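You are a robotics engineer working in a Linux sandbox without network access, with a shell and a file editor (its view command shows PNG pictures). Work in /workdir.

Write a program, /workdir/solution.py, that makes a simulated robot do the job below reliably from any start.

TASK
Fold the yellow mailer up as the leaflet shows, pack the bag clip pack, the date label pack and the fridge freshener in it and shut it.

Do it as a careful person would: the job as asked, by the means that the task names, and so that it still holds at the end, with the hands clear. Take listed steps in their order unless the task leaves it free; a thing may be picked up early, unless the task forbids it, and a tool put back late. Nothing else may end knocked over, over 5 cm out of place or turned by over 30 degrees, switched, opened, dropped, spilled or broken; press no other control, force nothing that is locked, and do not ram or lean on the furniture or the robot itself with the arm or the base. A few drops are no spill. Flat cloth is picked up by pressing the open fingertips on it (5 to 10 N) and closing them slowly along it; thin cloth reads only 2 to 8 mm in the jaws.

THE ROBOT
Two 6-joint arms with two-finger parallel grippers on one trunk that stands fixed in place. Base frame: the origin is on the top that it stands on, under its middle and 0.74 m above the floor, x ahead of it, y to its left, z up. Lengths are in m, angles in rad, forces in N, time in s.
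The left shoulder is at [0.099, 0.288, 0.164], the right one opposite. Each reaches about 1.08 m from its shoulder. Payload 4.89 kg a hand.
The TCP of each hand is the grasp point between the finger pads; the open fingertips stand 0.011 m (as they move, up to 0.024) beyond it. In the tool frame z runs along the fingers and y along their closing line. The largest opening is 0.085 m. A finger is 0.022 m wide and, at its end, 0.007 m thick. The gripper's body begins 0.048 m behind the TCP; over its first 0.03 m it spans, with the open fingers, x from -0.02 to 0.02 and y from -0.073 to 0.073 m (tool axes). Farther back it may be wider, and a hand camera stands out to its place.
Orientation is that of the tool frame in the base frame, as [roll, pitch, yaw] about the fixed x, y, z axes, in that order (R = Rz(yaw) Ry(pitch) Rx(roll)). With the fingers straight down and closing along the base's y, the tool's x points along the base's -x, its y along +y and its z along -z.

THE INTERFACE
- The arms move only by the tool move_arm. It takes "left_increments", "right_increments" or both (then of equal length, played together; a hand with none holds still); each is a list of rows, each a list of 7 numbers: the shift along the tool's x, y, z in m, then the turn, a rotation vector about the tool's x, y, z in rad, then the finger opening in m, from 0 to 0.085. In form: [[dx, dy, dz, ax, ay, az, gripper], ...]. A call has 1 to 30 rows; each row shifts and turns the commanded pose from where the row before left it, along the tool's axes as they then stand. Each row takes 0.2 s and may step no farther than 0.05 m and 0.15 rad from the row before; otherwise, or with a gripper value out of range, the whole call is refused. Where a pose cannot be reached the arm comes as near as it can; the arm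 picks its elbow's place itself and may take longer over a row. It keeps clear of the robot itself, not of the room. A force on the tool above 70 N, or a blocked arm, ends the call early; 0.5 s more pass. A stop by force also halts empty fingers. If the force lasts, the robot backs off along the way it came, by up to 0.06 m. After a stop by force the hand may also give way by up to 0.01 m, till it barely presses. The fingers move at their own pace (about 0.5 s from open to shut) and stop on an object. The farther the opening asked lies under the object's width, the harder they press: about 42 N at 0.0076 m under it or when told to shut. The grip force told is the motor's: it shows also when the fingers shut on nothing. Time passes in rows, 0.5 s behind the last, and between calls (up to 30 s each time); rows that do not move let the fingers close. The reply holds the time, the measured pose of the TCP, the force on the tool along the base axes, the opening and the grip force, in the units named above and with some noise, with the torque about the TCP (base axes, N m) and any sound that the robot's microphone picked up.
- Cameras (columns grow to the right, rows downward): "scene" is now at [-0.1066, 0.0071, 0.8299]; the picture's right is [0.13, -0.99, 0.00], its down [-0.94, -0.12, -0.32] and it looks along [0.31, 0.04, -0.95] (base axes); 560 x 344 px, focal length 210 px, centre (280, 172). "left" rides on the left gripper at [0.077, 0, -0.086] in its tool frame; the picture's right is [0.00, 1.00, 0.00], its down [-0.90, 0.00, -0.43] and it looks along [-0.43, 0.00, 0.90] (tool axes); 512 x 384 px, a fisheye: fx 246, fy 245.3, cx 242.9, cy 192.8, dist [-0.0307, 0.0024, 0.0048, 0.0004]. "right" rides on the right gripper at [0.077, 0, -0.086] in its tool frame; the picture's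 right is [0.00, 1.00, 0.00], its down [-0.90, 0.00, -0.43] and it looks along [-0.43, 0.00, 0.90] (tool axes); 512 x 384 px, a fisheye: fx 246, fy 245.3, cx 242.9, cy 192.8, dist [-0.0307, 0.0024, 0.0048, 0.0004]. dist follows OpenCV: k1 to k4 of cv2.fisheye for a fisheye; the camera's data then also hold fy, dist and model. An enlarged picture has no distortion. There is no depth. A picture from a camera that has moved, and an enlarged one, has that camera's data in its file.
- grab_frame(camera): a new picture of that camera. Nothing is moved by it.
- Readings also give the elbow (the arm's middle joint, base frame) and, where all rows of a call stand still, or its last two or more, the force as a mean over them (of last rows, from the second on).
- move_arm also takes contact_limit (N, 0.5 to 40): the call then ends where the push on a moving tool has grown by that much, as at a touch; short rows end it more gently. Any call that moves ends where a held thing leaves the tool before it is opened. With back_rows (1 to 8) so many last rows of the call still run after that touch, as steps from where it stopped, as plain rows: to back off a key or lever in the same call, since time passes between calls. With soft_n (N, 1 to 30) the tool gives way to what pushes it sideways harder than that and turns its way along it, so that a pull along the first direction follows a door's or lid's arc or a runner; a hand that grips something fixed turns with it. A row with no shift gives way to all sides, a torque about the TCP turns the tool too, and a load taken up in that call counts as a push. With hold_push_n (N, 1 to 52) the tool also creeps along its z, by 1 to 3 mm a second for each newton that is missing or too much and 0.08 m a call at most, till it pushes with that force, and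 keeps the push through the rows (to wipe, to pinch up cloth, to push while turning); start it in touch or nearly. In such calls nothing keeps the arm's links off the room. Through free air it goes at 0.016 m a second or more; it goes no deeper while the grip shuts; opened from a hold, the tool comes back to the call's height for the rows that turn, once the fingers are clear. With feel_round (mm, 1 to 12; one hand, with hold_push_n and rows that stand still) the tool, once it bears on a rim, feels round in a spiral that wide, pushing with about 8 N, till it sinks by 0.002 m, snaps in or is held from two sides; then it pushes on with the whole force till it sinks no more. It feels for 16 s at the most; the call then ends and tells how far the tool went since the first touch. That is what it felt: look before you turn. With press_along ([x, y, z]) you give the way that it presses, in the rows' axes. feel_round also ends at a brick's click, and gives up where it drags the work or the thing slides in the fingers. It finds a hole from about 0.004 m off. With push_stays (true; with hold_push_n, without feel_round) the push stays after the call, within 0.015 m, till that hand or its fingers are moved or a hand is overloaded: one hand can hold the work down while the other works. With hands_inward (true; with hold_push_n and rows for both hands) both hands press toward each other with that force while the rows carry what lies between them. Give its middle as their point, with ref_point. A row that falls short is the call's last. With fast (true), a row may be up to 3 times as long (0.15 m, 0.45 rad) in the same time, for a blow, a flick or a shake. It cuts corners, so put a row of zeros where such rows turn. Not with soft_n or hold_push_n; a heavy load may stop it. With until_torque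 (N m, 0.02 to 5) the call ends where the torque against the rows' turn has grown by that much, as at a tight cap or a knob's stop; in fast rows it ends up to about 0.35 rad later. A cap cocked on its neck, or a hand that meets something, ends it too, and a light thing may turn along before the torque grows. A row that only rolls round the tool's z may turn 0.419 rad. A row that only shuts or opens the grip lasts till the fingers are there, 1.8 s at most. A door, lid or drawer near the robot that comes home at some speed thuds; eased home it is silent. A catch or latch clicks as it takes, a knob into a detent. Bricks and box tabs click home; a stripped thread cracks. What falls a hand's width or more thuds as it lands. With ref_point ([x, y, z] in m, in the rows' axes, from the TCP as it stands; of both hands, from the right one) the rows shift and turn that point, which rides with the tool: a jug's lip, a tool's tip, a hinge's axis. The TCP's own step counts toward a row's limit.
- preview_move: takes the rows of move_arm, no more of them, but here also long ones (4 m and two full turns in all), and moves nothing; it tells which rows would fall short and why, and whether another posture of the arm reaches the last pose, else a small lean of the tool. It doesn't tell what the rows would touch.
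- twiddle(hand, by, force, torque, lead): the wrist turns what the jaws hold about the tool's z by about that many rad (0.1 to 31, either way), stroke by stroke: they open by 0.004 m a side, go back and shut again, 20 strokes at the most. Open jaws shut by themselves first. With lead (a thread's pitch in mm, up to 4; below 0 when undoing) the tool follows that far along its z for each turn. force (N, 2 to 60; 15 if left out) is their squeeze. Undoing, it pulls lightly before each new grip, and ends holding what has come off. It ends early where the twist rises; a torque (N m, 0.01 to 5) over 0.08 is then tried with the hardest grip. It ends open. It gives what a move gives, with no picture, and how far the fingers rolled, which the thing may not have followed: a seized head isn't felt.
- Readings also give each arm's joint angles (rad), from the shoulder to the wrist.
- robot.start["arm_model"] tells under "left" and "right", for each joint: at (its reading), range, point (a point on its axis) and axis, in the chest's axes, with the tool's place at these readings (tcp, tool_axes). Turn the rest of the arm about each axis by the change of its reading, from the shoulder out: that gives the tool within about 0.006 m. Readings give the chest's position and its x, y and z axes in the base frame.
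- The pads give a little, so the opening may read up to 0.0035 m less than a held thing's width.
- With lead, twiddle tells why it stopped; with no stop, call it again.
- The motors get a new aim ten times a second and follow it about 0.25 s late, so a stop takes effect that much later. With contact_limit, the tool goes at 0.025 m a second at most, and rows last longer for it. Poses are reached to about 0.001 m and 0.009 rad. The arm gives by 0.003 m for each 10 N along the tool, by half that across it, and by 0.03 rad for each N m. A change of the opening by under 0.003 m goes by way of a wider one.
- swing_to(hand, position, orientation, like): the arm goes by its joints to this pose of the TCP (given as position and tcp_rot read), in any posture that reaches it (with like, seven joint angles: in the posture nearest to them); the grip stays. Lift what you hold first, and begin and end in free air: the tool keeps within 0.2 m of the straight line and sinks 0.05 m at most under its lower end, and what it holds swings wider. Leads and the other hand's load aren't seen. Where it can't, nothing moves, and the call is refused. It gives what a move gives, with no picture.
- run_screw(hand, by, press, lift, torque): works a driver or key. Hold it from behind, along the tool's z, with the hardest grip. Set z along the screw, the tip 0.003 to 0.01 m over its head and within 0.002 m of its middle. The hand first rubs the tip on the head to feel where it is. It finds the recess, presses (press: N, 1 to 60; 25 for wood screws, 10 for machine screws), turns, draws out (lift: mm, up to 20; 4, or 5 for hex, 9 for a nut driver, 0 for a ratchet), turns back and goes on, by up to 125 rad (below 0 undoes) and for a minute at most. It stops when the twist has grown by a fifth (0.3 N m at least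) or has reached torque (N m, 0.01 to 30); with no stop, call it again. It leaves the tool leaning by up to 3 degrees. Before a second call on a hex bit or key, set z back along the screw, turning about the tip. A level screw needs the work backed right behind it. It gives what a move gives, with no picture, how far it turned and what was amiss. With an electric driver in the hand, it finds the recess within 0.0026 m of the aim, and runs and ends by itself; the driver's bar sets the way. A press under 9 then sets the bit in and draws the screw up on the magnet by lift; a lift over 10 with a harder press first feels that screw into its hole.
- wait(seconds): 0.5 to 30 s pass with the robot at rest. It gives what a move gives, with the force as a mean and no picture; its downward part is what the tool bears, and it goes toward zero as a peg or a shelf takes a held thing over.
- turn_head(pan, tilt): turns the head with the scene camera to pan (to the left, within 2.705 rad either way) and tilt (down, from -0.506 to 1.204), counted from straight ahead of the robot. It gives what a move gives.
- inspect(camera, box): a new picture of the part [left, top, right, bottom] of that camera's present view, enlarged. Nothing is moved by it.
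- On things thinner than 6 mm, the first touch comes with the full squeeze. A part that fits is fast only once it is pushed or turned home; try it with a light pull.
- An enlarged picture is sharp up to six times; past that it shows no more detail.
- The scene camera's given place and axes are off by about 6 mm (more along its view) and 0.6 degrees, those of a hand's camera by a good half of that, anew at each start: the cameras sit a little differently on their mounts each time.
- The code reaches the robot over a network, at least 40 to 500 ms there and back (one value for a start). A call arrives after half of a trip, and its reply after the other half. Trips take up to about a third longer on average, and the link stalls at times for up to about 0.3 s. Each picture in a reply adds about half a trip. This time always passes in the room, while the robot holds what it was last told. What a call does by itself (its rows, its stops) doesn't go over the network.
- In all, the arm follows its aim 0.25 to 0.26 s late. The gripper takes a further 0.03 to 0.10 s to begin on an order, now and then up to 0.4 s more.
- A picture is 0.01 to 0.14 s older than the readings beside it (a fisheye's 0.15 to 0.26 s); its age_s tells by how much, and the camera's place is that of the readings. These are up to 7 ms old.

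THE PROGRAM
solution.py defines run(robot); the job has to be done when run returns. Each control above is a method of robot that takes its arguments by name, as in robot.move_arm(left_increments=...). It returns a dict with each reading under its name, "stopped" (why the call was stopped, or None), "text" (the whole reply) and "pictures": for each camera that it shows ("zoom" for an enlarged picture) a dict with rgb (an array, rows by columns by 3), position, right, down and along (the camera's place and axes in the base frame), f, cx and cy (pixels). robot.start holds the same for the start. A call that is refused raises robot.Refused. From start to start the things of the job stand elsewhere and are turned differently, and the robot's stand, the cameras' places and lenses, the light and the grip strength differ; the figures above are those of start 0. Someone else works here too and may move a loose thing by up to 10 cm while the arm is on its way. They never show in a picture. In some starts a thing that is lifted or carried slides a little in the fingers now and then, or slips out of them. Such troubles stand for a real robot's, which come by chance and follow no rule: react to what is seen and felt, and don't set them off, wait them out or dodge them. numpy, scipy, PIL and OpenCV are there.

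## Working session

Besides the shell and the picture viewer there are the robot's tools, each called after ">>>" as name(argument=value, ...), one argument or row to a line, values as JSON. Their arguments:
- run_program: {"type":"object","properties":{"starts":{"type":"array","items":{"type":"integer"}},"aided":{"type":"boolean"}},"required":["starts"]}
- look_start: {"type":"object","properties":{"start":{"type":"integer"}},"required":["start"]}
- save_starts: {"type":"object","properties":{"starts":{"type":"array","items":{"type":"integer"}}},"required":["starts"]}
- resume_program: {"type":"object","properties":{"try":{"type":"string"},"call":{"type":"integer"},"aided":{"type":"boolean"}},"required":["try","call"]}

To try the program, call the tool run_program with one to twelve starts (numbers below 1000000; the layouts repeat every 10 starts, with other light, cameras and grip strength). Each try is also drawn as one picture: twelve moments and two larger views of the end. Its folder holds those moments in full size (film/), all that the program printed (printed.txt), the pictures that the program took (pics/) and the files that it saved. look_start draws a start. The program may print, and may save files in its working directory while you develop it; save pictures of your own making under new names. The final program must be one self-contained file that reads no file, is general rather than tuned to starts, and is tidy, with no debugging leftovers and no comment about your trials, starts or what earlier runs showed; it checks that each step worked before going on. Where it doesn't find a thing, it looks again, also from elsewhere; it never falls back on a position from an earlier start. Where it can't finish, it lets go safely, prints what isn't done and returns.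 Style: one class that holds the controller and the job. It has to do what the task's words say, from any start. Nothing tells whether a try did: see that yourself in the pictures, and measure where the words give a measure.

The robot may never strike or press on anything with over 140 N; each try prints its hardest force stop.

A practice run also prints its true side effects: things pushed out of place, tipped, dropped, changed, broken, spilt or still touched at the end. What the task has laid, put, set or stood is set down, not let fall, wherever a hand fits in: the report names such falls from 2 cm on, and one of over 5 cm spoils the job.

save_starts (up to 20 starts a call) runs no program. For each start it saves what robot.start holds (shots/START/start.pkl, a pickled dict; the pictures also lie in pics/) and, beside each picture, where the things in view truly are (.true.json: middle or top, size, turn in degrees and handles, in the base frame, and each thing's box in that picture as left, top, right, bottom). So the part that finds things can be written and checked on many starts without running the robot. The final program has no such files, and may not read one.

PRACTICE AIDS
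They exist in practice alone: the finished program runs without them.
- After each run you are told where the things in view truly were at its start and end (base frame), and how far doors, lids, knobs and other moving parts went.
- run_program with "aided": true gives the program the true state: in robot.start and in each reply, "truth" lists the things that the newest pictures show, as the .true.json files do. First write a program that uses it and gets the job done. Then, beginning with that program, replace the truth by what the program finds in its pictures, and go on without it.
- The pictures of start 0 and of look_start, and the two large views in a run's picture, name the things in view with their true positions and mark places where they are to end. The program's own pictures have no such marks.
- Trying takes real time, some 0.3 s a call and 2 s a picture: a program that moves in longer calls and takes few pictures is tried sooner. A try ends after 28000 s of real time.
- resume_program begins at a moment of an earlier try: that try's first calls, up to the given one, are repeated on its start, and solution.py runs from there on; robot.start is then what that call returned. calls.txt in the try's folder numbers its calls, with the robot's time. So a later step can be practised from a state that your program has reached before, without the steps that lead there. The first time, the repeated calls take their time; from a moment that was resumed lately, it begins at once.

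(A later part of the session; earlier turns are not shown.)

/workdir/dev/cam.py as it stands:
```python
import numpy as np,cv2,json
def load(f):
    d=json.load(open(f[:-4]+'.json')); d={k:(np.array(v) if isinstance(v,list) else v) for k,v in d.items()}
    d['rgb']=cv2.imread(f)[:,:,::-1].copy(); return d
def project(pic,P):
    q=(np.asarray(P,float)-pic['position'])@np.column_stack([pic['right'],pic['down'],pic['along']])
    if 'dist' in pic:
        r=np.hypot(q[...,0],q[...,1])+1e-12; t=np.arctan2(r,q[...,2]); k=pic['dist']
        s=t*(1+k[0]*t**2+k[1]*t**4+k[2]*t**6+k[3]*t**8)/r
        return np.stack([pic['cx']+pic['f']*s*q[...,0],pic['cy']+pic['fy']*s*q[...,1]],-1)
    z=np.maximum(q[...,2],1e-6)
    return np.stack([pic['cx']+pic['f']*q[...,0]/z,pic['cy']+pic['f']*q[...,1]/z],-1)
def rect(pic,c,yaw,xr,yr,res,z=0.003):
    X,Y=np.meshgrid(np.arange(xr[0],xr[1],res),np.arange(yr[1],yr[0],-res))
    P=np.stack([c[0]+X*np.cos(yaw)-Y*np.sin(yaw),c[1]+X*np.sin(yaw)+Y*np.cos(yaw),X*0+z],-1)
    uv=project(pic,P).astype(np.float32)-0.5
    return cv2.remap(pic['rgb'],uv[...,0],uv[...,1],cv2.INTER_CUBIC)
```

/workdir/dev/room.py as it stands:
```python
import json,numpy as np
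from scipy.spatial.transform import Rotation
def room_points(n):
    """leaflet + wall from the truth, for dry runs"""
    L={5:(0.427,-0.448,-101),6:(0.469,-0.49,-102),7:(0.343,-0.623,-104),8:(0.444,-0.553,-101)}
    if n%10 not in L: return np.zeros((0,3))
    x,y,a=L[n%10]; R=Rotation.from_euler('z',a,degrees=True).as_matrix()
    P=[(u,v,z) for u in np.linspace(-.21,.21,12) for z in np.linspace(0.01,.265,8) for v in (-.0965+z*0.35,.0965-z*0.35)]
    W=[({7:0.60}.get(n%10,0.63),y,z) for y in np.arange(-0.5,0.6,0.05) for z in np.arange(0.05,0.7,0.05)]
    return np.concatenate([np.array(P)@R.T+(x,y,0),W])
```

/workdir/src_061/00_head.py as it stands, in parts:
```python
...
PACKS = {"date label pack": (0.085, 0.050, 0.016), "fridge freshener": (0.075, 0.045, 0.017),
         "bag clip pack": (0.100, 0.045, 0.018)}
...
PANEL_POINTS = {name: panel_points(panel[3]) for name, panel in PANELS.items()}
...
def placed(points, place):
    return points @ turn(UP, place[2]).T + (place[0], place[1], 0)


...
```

View /workdir/pics/a.png

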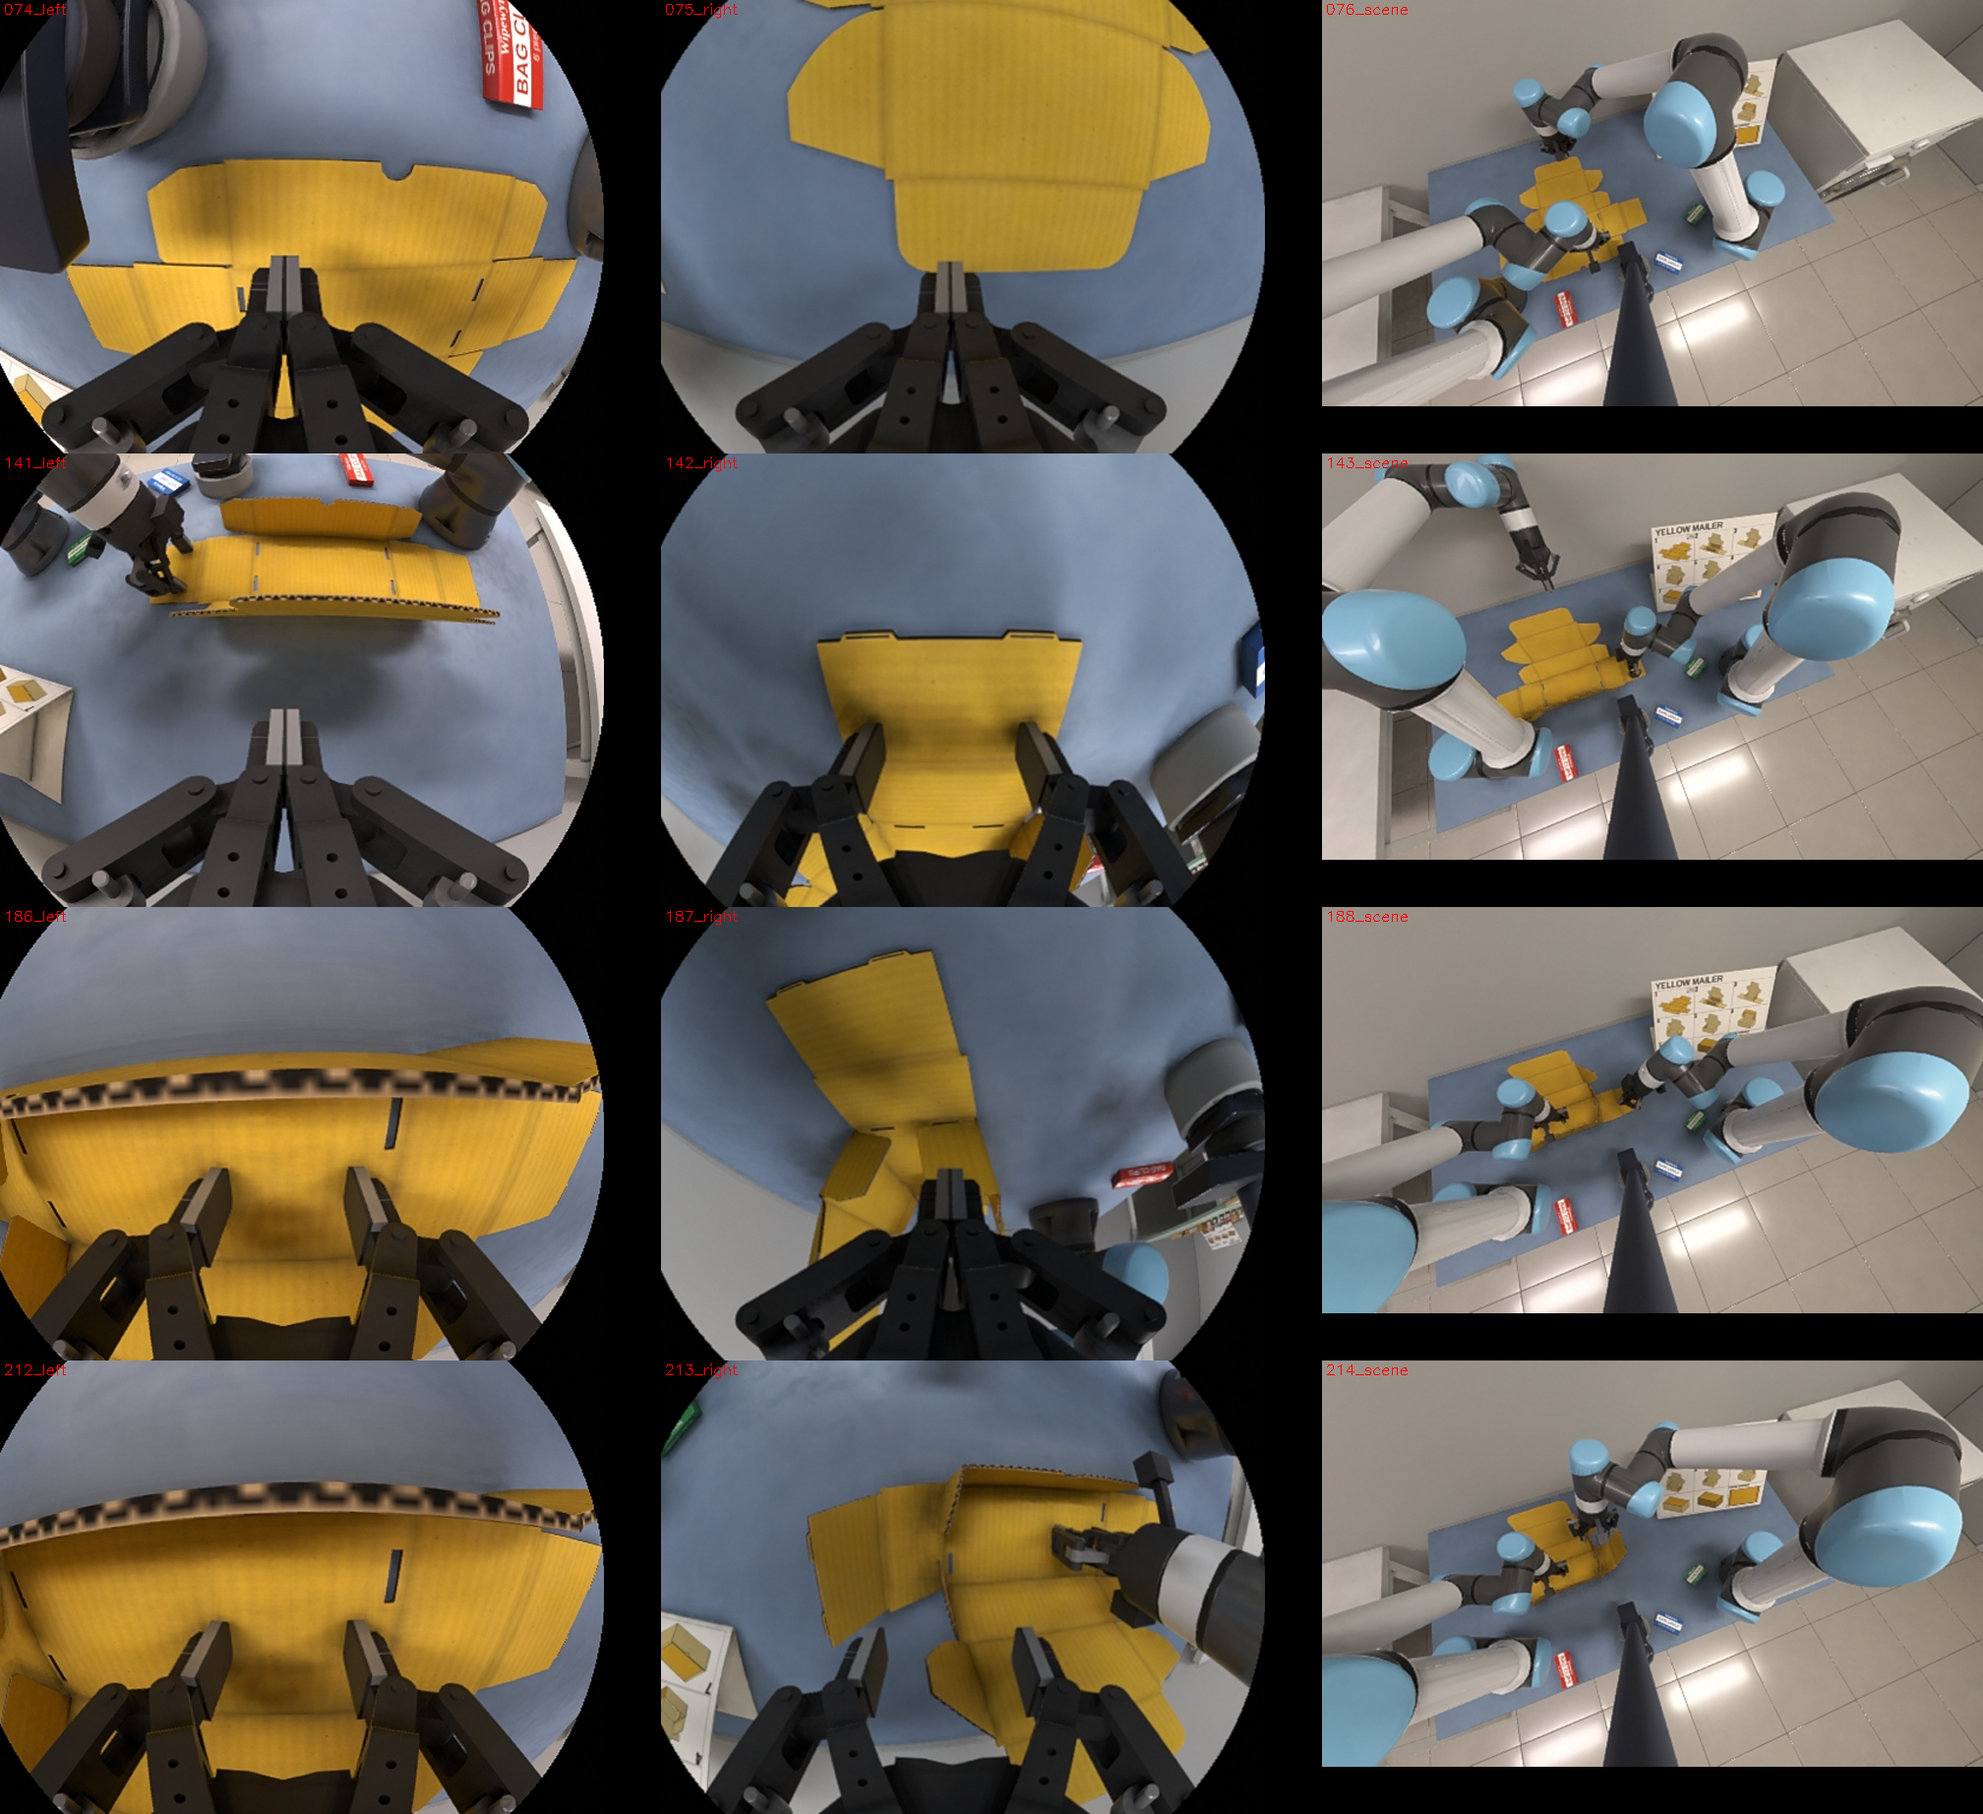

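>>> save_starts(
  starts=[10,11,12,13,14,15,16,17,18,19,20,21,22,23,24,25,26,27,28,29],
)

```text
shots/10: start.pkl, pics/000_scene.true.json, pics/000_right.true.json, pics/000_left.true.json
shots/11: start.pkl, pics/000_scene.true.json, pics/000_right.true.json, pics/000_left.true.json
shots/12: start.pkl, pics/000_scene.true.json, pics/000_right.true.json, pics/000_left.true.json
shots/13: start.pkl, pics/000_scene.true.json, pics/000_right.true.json, pics/000_left.true.json
shots/14: start.pkl, pics/000_scene.true.json, pics/000_right.true.json, pics/000_left.true.json
shots/15: start.pkl, pics/000_scene.true.json, pics/000_right.true.json, pics/000_left.true.json
shots/16: start.pkl, pics/000_scene.true.json, pics/000_right.true.json, pics/000_left.true.json
shots/17: start.pkl, pics/000_scene.true.json, pics/000_right.true.json, pics/000_left.true.json
shots/18: start.pkl, pics/000_scene.true.json, pics/000_right.true.json, pics/000_left.true.json
shots/19: start.pkl, pics/000_scene.true.json, pics/000_right.true.json, pics/000_left.true.json
shots/20: start.pkl, pics/000_scene.true.json, pics/000_right.true.json, pics/000_left.true.json
shots/21: start.pkl, pics/000_scene.true.json, pics/000_right.true.json, pics/000_left.true.json
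shots/22: start.pkl, pics/000_scene.true.json, pics/000_right.true.json, pics/000_left.true.json
shots/23: start.pkl, pics/000_scene.true.json, pics/000_right.true.json, pics/000_left.true.json
shots/24: start.pkl, pics/000_scene.true.json, pics/000_right.true.json, pics/000_left.true.json
shots/25: start.pkl, pics/000_scene.true.json, pics/000_right.true.json, pics/000_left.true.json
shots/26: start.pkl, pics/000_scene.true.json, pics/000_right.true.json, pics/000_left.true.json
shots/27: start.pkl, pics/000_scene.true.json, pics/000_right.true.json, pics/000_left.true.json
shots/28: start.pkl, pics/000_scene.true.json, pics/000_right.true.json, pics/000_left.true.json
shots/29: start.pkl, pics/000_scene.true.json, pics/000_right.true.json, pics/000_left.true.json
```

>>> save_starts(
  starts=[30,31,32,33,34,35,36,37,38,39,40,41,42,43,44,45,46,47,48,49],
)

```text
shots/30: start.pkl, pics/000_scene.true.json, pics/000_right.true.json, pics/000_left.true.json
shots/31: start.pkl, pics/000_scene.true.json, pics/000_right.true.json, pics/000_left.true.json
shots/32: start.pkl, pics/000_scene.true.json, pics/000_right.true.json, pics/000_left.true.json
shots/33: start.pkl, pics/000_scene.true.json, pics/000_right.true.json, pics/000_left.true.json
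shots/34: start.pkl, pics/000_scene.true.json, pics/000_right.true.json, pics/000_left.true.json
shots/35: start.pkl, pics/000_scene.true.json, pics/000_right.true.json, pics/000_left.true.json
shots/36: start.pkl, pics/000_scene.true.json, pics/000_right.true.json, pics/000_left.true.json
shots/37: start.pkl, pics/000_scene.true.json, pics/000_right.true.json, pics/000_left.true.json
shots/38: start.pkl, pics/000_scene.true.json, pics/000_right.true.json, pics/000_left.true.json
shots/39: start.pkl, pics/000_scene.true.json, pics/000_right.true.json, pics/000_left.true.json
shots/40: start.pkl, pics/000_scene.true.json, pics/000_right.true.json, pics/000_left.true.json
shots/41: start.pkl, pics/000_scene.true.json, pics/000_right.true.json, pics/000_left.true.json
shots/42: start.pkl, pics/000_scene.true.json, pics/000_right.true.json, pics/000_left.true.json
shots/43: start.pkl, pics/000_scene.true.json, pics/000_right.true.json, pics/000_left.true.json
shots/44: start.pkl, pics/000_scene.true.json, pics/000_right.true.json, pics/000_left.true.json
shots/45: start.pkl, pics/000_scene.true.json, pics/000_right.true.json, pics/000_left.true.json
shots/46: start.pkl, pics/000_scene.true.json, pics/000_right.true.json, pics/000_left.true.json
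shots/47: start.pkl, pics/000_scene.true.json, pics/000_right.true.json, pics/000_left.true.json
shots/48: start.pkl, pics/000_scene.true.json, pics/000_right.true.json, pics/000_left.true.json
shots/49: start.pkl, pics/000_scene.true.json, pics/000_right.true.json, pics/000_left.true.json
```

```bash
cd /workdir && python3 - <<'E'
import json,glob,pickle,numpy as np,cv2
tiles=[]
for s in range(50):
    d=pickle.load(open('shots/%d/start.pkl'%s,'rb')); p=d['pictures']['scene']
    T={t['name']:t for t in json.load(open('shots/%d/pics/000_scene.true.json'%s))['things']}
    m=T['yellow mailer']
    if s%10 in (0,5): print(s,np.round(p['position'],3),round(p['f']),m['centre'],m['yaw'],[(n[:4],T[n]['centre'][:2]) for n in T if n in('bag clip pack','date label pack','fridge freshener','mailer leaflet')],np.round(d['left_position'],2),np.round(d['right_position'],2), d['pictures']['left']['f'], p['rgb'].shape)
    tiles.append(cv2.resize(p['rgb'][:,:,::-1],(336,206),interpolation=cv2.INTER_AREA))
t=np.array(tiles[10:40]).reshape(5,6,206,336,3).transpose(0,2,1,3,4).reshape(5*206,6*336,3)
cv2.imwrite('pics/a.png',t)
print(d.keys()); print(d['pictures']['left'].keys())
E
```

```text
0 [-0.107  0.007  0.83 ] 210 [0.229, 0.067, 0.002] 110.0 [('bag ', [0.227, -0.279]), ('date', [0.047, -0.17])] [0.66 0.46 0.32] [ 0.55 -0.09  0.26] 246.0 (344, 560, 3)
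5 [-0.106 -0.02   0.833] 209 [0.193, -0.019, 0.002] -72.0 [('bag ', [0.088, 0.272]), ('date', [0.251, 0.233]), ('frid', [0.109, -0.266]), ('mail', [0.427, -0.448])] [0.58 0.35 0.3 ] [ 0.56 -0.07  0.25] 246.0 (344, 560, 3)
10 [-0.1    0.022  0.838] 236 [0.229, 0.067, 0.002] 110.0 [('bag ', [0.227, -0.279]), ('date', [0.047, -0.17])] [0.58 0.3  0.24] [ 0.57 -0.2   0.33] 246.0 (344, 560, 3)
15 [-0.097  0.018  0.839] 208 [0.193, -0.019, 0.002] -72.0 [('bag ', [0.088, 0.272]), ('date', [0.251, 0.233]), ('frid', [0.109, -0.266]), ('mail', [0.427, -0.448])] [0.46 0.32 0.29] [ 0.53 -0.18  0.3 ] 246.0 (344, 560, 3)
20 [-0.095  0.001  0.838] 213 [0.229, 0.067, 0.002] 110.0 [('bag ', [0.227, -0.279]), ('date', [0.047, -0.17]), ('frid', [0.195, 0.426])] [0.53 0.38 0.31] [ 0.65 -0.2   0.25] 246.0 (344, 560, 3)
25 [-0.091 -0.007  0.842] 268 [0.193, -0.019, 0.002] -72.0 [('bag ', [0.088, 0.272]), ('date', [0.251, 0.233]), ('frid', [0.109, -0.266]), ('mail', [0.427, -0.448])] [0.54 0.28 0.24] [ 0.59 -0.16  0.32] 246.0 (344, 560, 3)
30 [-0.1   -0.     0.834] 213 [0.229, 0.067, 0.002] 110.0 [('bag ', [0.227, -0.279]), ('date', [0.047, -0.17])] [0.67 0.36 0.29] [ 0.58 -0.21  0.24] 246.0 (344, 560, 3)
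35 [-0.104  0.005  0.831] 225 [0.193, -0.019, 0.002] -72.0 [('bag ', [0.088, 0.272]), ('date', [0.251, 0.233]), ('frid', [0.109, -0.266]), ('mail', [0.427, -0.448])] [0.53 0.28 0.29] [ 0.54 -0.15  0.26] 246.0 (344, 560, 3)
40 [-0.1    0.01   0.835] 260 [0.229, 0.067, 0.002] 110.0 [('bag ', [0.227, -0.279]), ('date', [0.047, -0.17]), ('frid', [0.195, 0.426])] [0.58 0.29 0.33] [ 0.54 -0.14  0.33] 246.0 (344, 560, 3)
45 [-0.106 -0.005  0.83 ] 285 [0.193, -0.019, 0.002] -72.0 [('bag ', [0.088, 0.272]), ('date', [0.251, 0.233]), ('frid', [0.109, -0.266]), ('mail', [0.427, -0.448])] [0.5  0.39 0.28] [ 0.54 -0.16  0.34] 246.0 (344, 560, 3)
dict_keys(['stopped', 'text', 'clock', 'left_position', 'left_tcp_rot', 'left_wrist_force', 'left_moment', 'left_gripper_width', 'left_grip_force', 'left_joint angles', 'left_elbow', 'right_position', 'right_tcp_rot', 'right_wrist_force', 'right_moment', 'right_gripper_width', 'right_grip_force', 'right_joint angles', 'right_elbow', 'chest position', 'chest axes', 'head pan, tilt', 'pictures', 'arm_model'])
dict_keys(['position', 'right', 'down', 'along', 'f', 'cx', 'cy', 'fy', 'dist', 'model', 'age_s', 'rgb'])
```

View /workdir/pics/a.png

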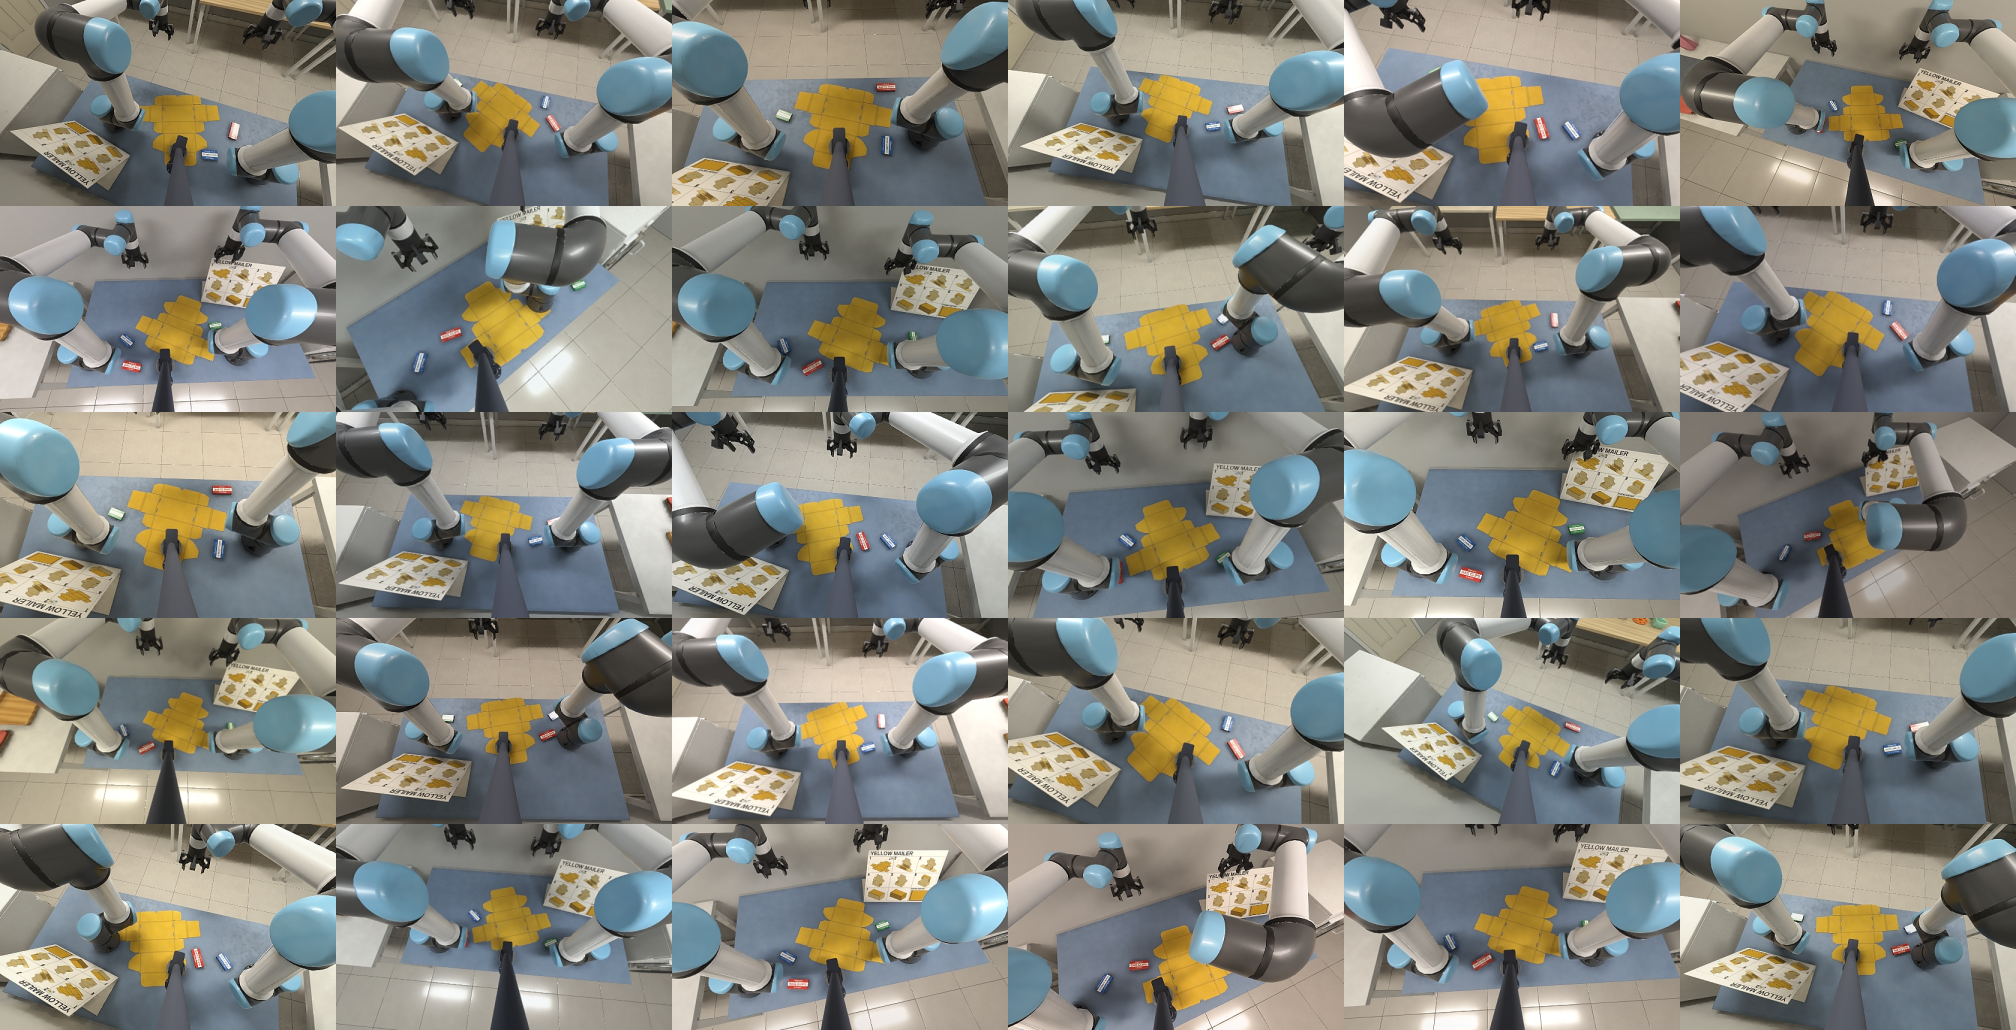

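```bash
cd /workdir && cat > dev/v0.py <<'E'
import sys; sys.path.insert(0,'dev')
from lib import *
from cam import project
import json
tiles={n:[] for n in PACKS}; card=[];tab=[]
for s in range(50):
    d=pickle.load(open('shots/%d/start.pkl'%s,'rb'))
    for c in ('scene','left','right'):
        p={k:np.array(v) if isinstance(v,list) else v for k,v in d['pictures'][c].items()}
        T={t['name']:t for t in json.load(open('shots/%d/pics/000_%s.true.json'%(s,c)))['things']}
        rgb=p['rgb'].astype(float)
        if c=='scene':
            m=T['yellow mailer']; uv=project(p,placed(PANEL_POINTS['floor']*.8,(*m['centre'][:2],m['yaw']))).astype(int)
            card.append(np.median(rgb[uv[:,1],uv[:,0]],0))
            b=rgb[(rgb[...,2]-rgb[...,0]>.2*rgb[...,2])&(rgb[...,1]-rgb[...,0]<1.1*(rgb[...,2]-rgb[...,1]))]; tab.append(np.median(b,0))
        for n in PACKS:
            if n in T and len(tiles[n])<48:
                uv=project(p,np.array(T[n]['centre'])).astype(int)
                if 20<uv[0]<rgb.shape[1]-20 and 20<uv[1]<rgb.shape[0]-20:
                    tiles[n].append(cv2.resize(p['rgb'][uv[1]-20:uv[1]+20,uv[0]-20:uv[0]+20,::-1],(100,100),interpolation=cv2.INTER_NEAREST))
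for n,a in (('card',card),('table',tab)):
    a=np.array(a); ch=a/a.sum(1)[:,None]; print(n,a.min(0),a.max(0),ch.min(0),ch.max(0))
t=np.array([x for n in PACKS for x in (tiles[n]+[np.zeros((100,100,3),np.uint8)]*48)[:48]]).reshape(9,16,100,100,3).transpose(0,2,1,3,4).reshape(900,1600,3)
cv2.imwrite('pics/a.png',t)
E
python3 dev/v0.py
```

```text
card [148. 114.  35.] [239.5 191.   65. ] [0.462 0.378 0.108] [0.505 0.398 0.14 ]
table [36. 42. 51.] [114. 133. 160.] [0.221 0.313 0.372] [0.297 0.335 0.455]
```

View /workdir/pics/a.png

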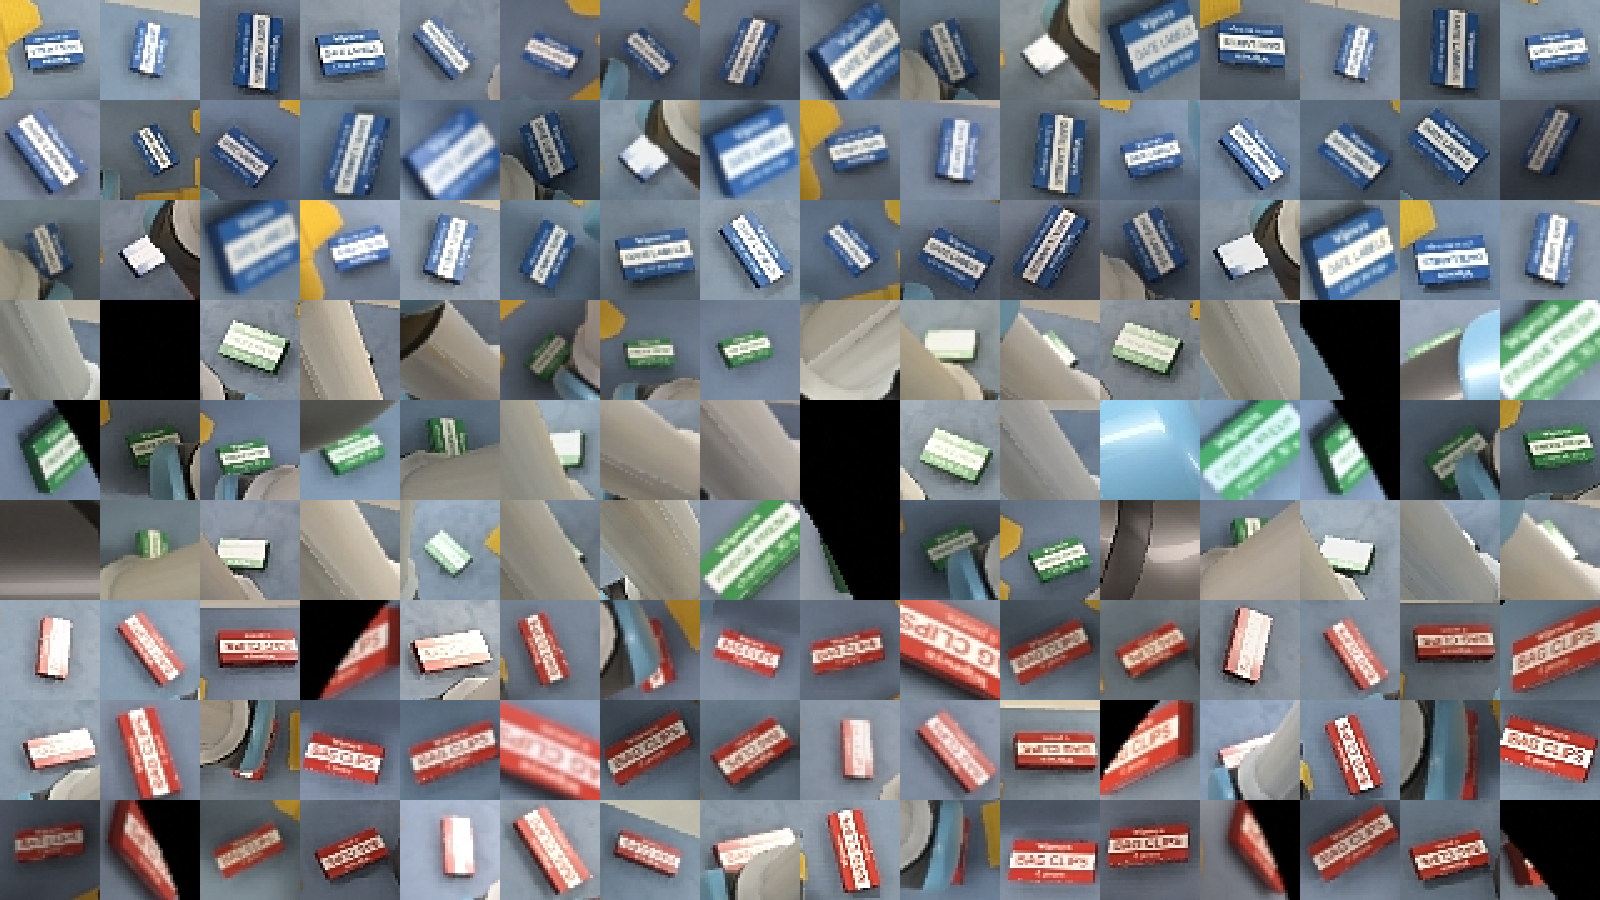

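```bash
cd /workdir && cat > dev/v1.py <<'E'
import sys; sys.path.insert(0,'dev')
from lib import *
from cam import project, load
out=[]
for f,L in (('shots/26/pics/000_scene.png',(0.469,-0.49,-102)),('shots/36/pics/000_scene.png',(0.469,-0.49,-102)),('runs/041_start5/pics/214_scene.png',(0.427,-0.448,-101))):
    p=load(f); U,V=np.meshgrid(np.linspace(-.25,.25,500),np.linspace(.31,-.03,340))
    P=np.stack([U,-.0965+V*np.sin(np.radians(20)),V*np.cos(np.radians(20))],-1)
    uv=project(p,placed(P,L)).astype(np.float32)-.5
    im=cv2.remap(p['rgb'][:,:,::-1].copy(),uv[...,0],uv[...,1],cv2.INTER_CUBIC); cv2.rectangle(im,(40,28),(460,310),(0,0,255),1); out.append(im)
cv2.imwrite('pics/a.png',np.hstack(out))
E
python3 dev/v1.py; grep -l zoom runs/*/calls.txt | head -3; grep -h inspect runs/*/calls.txt | head -3; ls runs/*/pics/*zoom*.json | head -3; cat $(ls runs/*/pics/*zoom*.json | head -1); python3 -c "
import cv2,glob
for f in sorted(glob.glob('/workdir/runs/*/pics/*zoom*.png'))[:6]: print(f,cv2.imread(f).shape)"
```

```text
1 0.1 s inspect
2 0.2 s inspect
3 0.3 s inspect
runs/003_start0/pics/001_zoom.json
runs/003_start0/pics/002_zoom.json
runs/003_start0/pics/003_zoom.json
{"position": [-0.1066, 0.0071, 0.8299], "right": [0.1309, -0.9914, 0.0], "down": [-0.9409, -0.1242, -0.315], "along": [0.3123, 0.0412, -0.9491], "f": 561.2, "cx": 693.3, "cy": -22.7, "age_s": 0.028}/workdir/runs/003_start0/pics/001_zoom.png (344, 560, 3)
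/workdir/runs/003_start0/pics/002_zoom.png (344, 560, 3)
/workdir/runs/003_start0/pics/003_zoom.png (344, 560, 3)
/workdir/runs/003_start0/pics/004_zoom.png (344, 560, 3)
/workdir/runs/006_start5/pics/004_zoom.png (512, 512, 3)
/workdir/runs/006_start5/pics/005_zoom.png (512, 512, 3)
```

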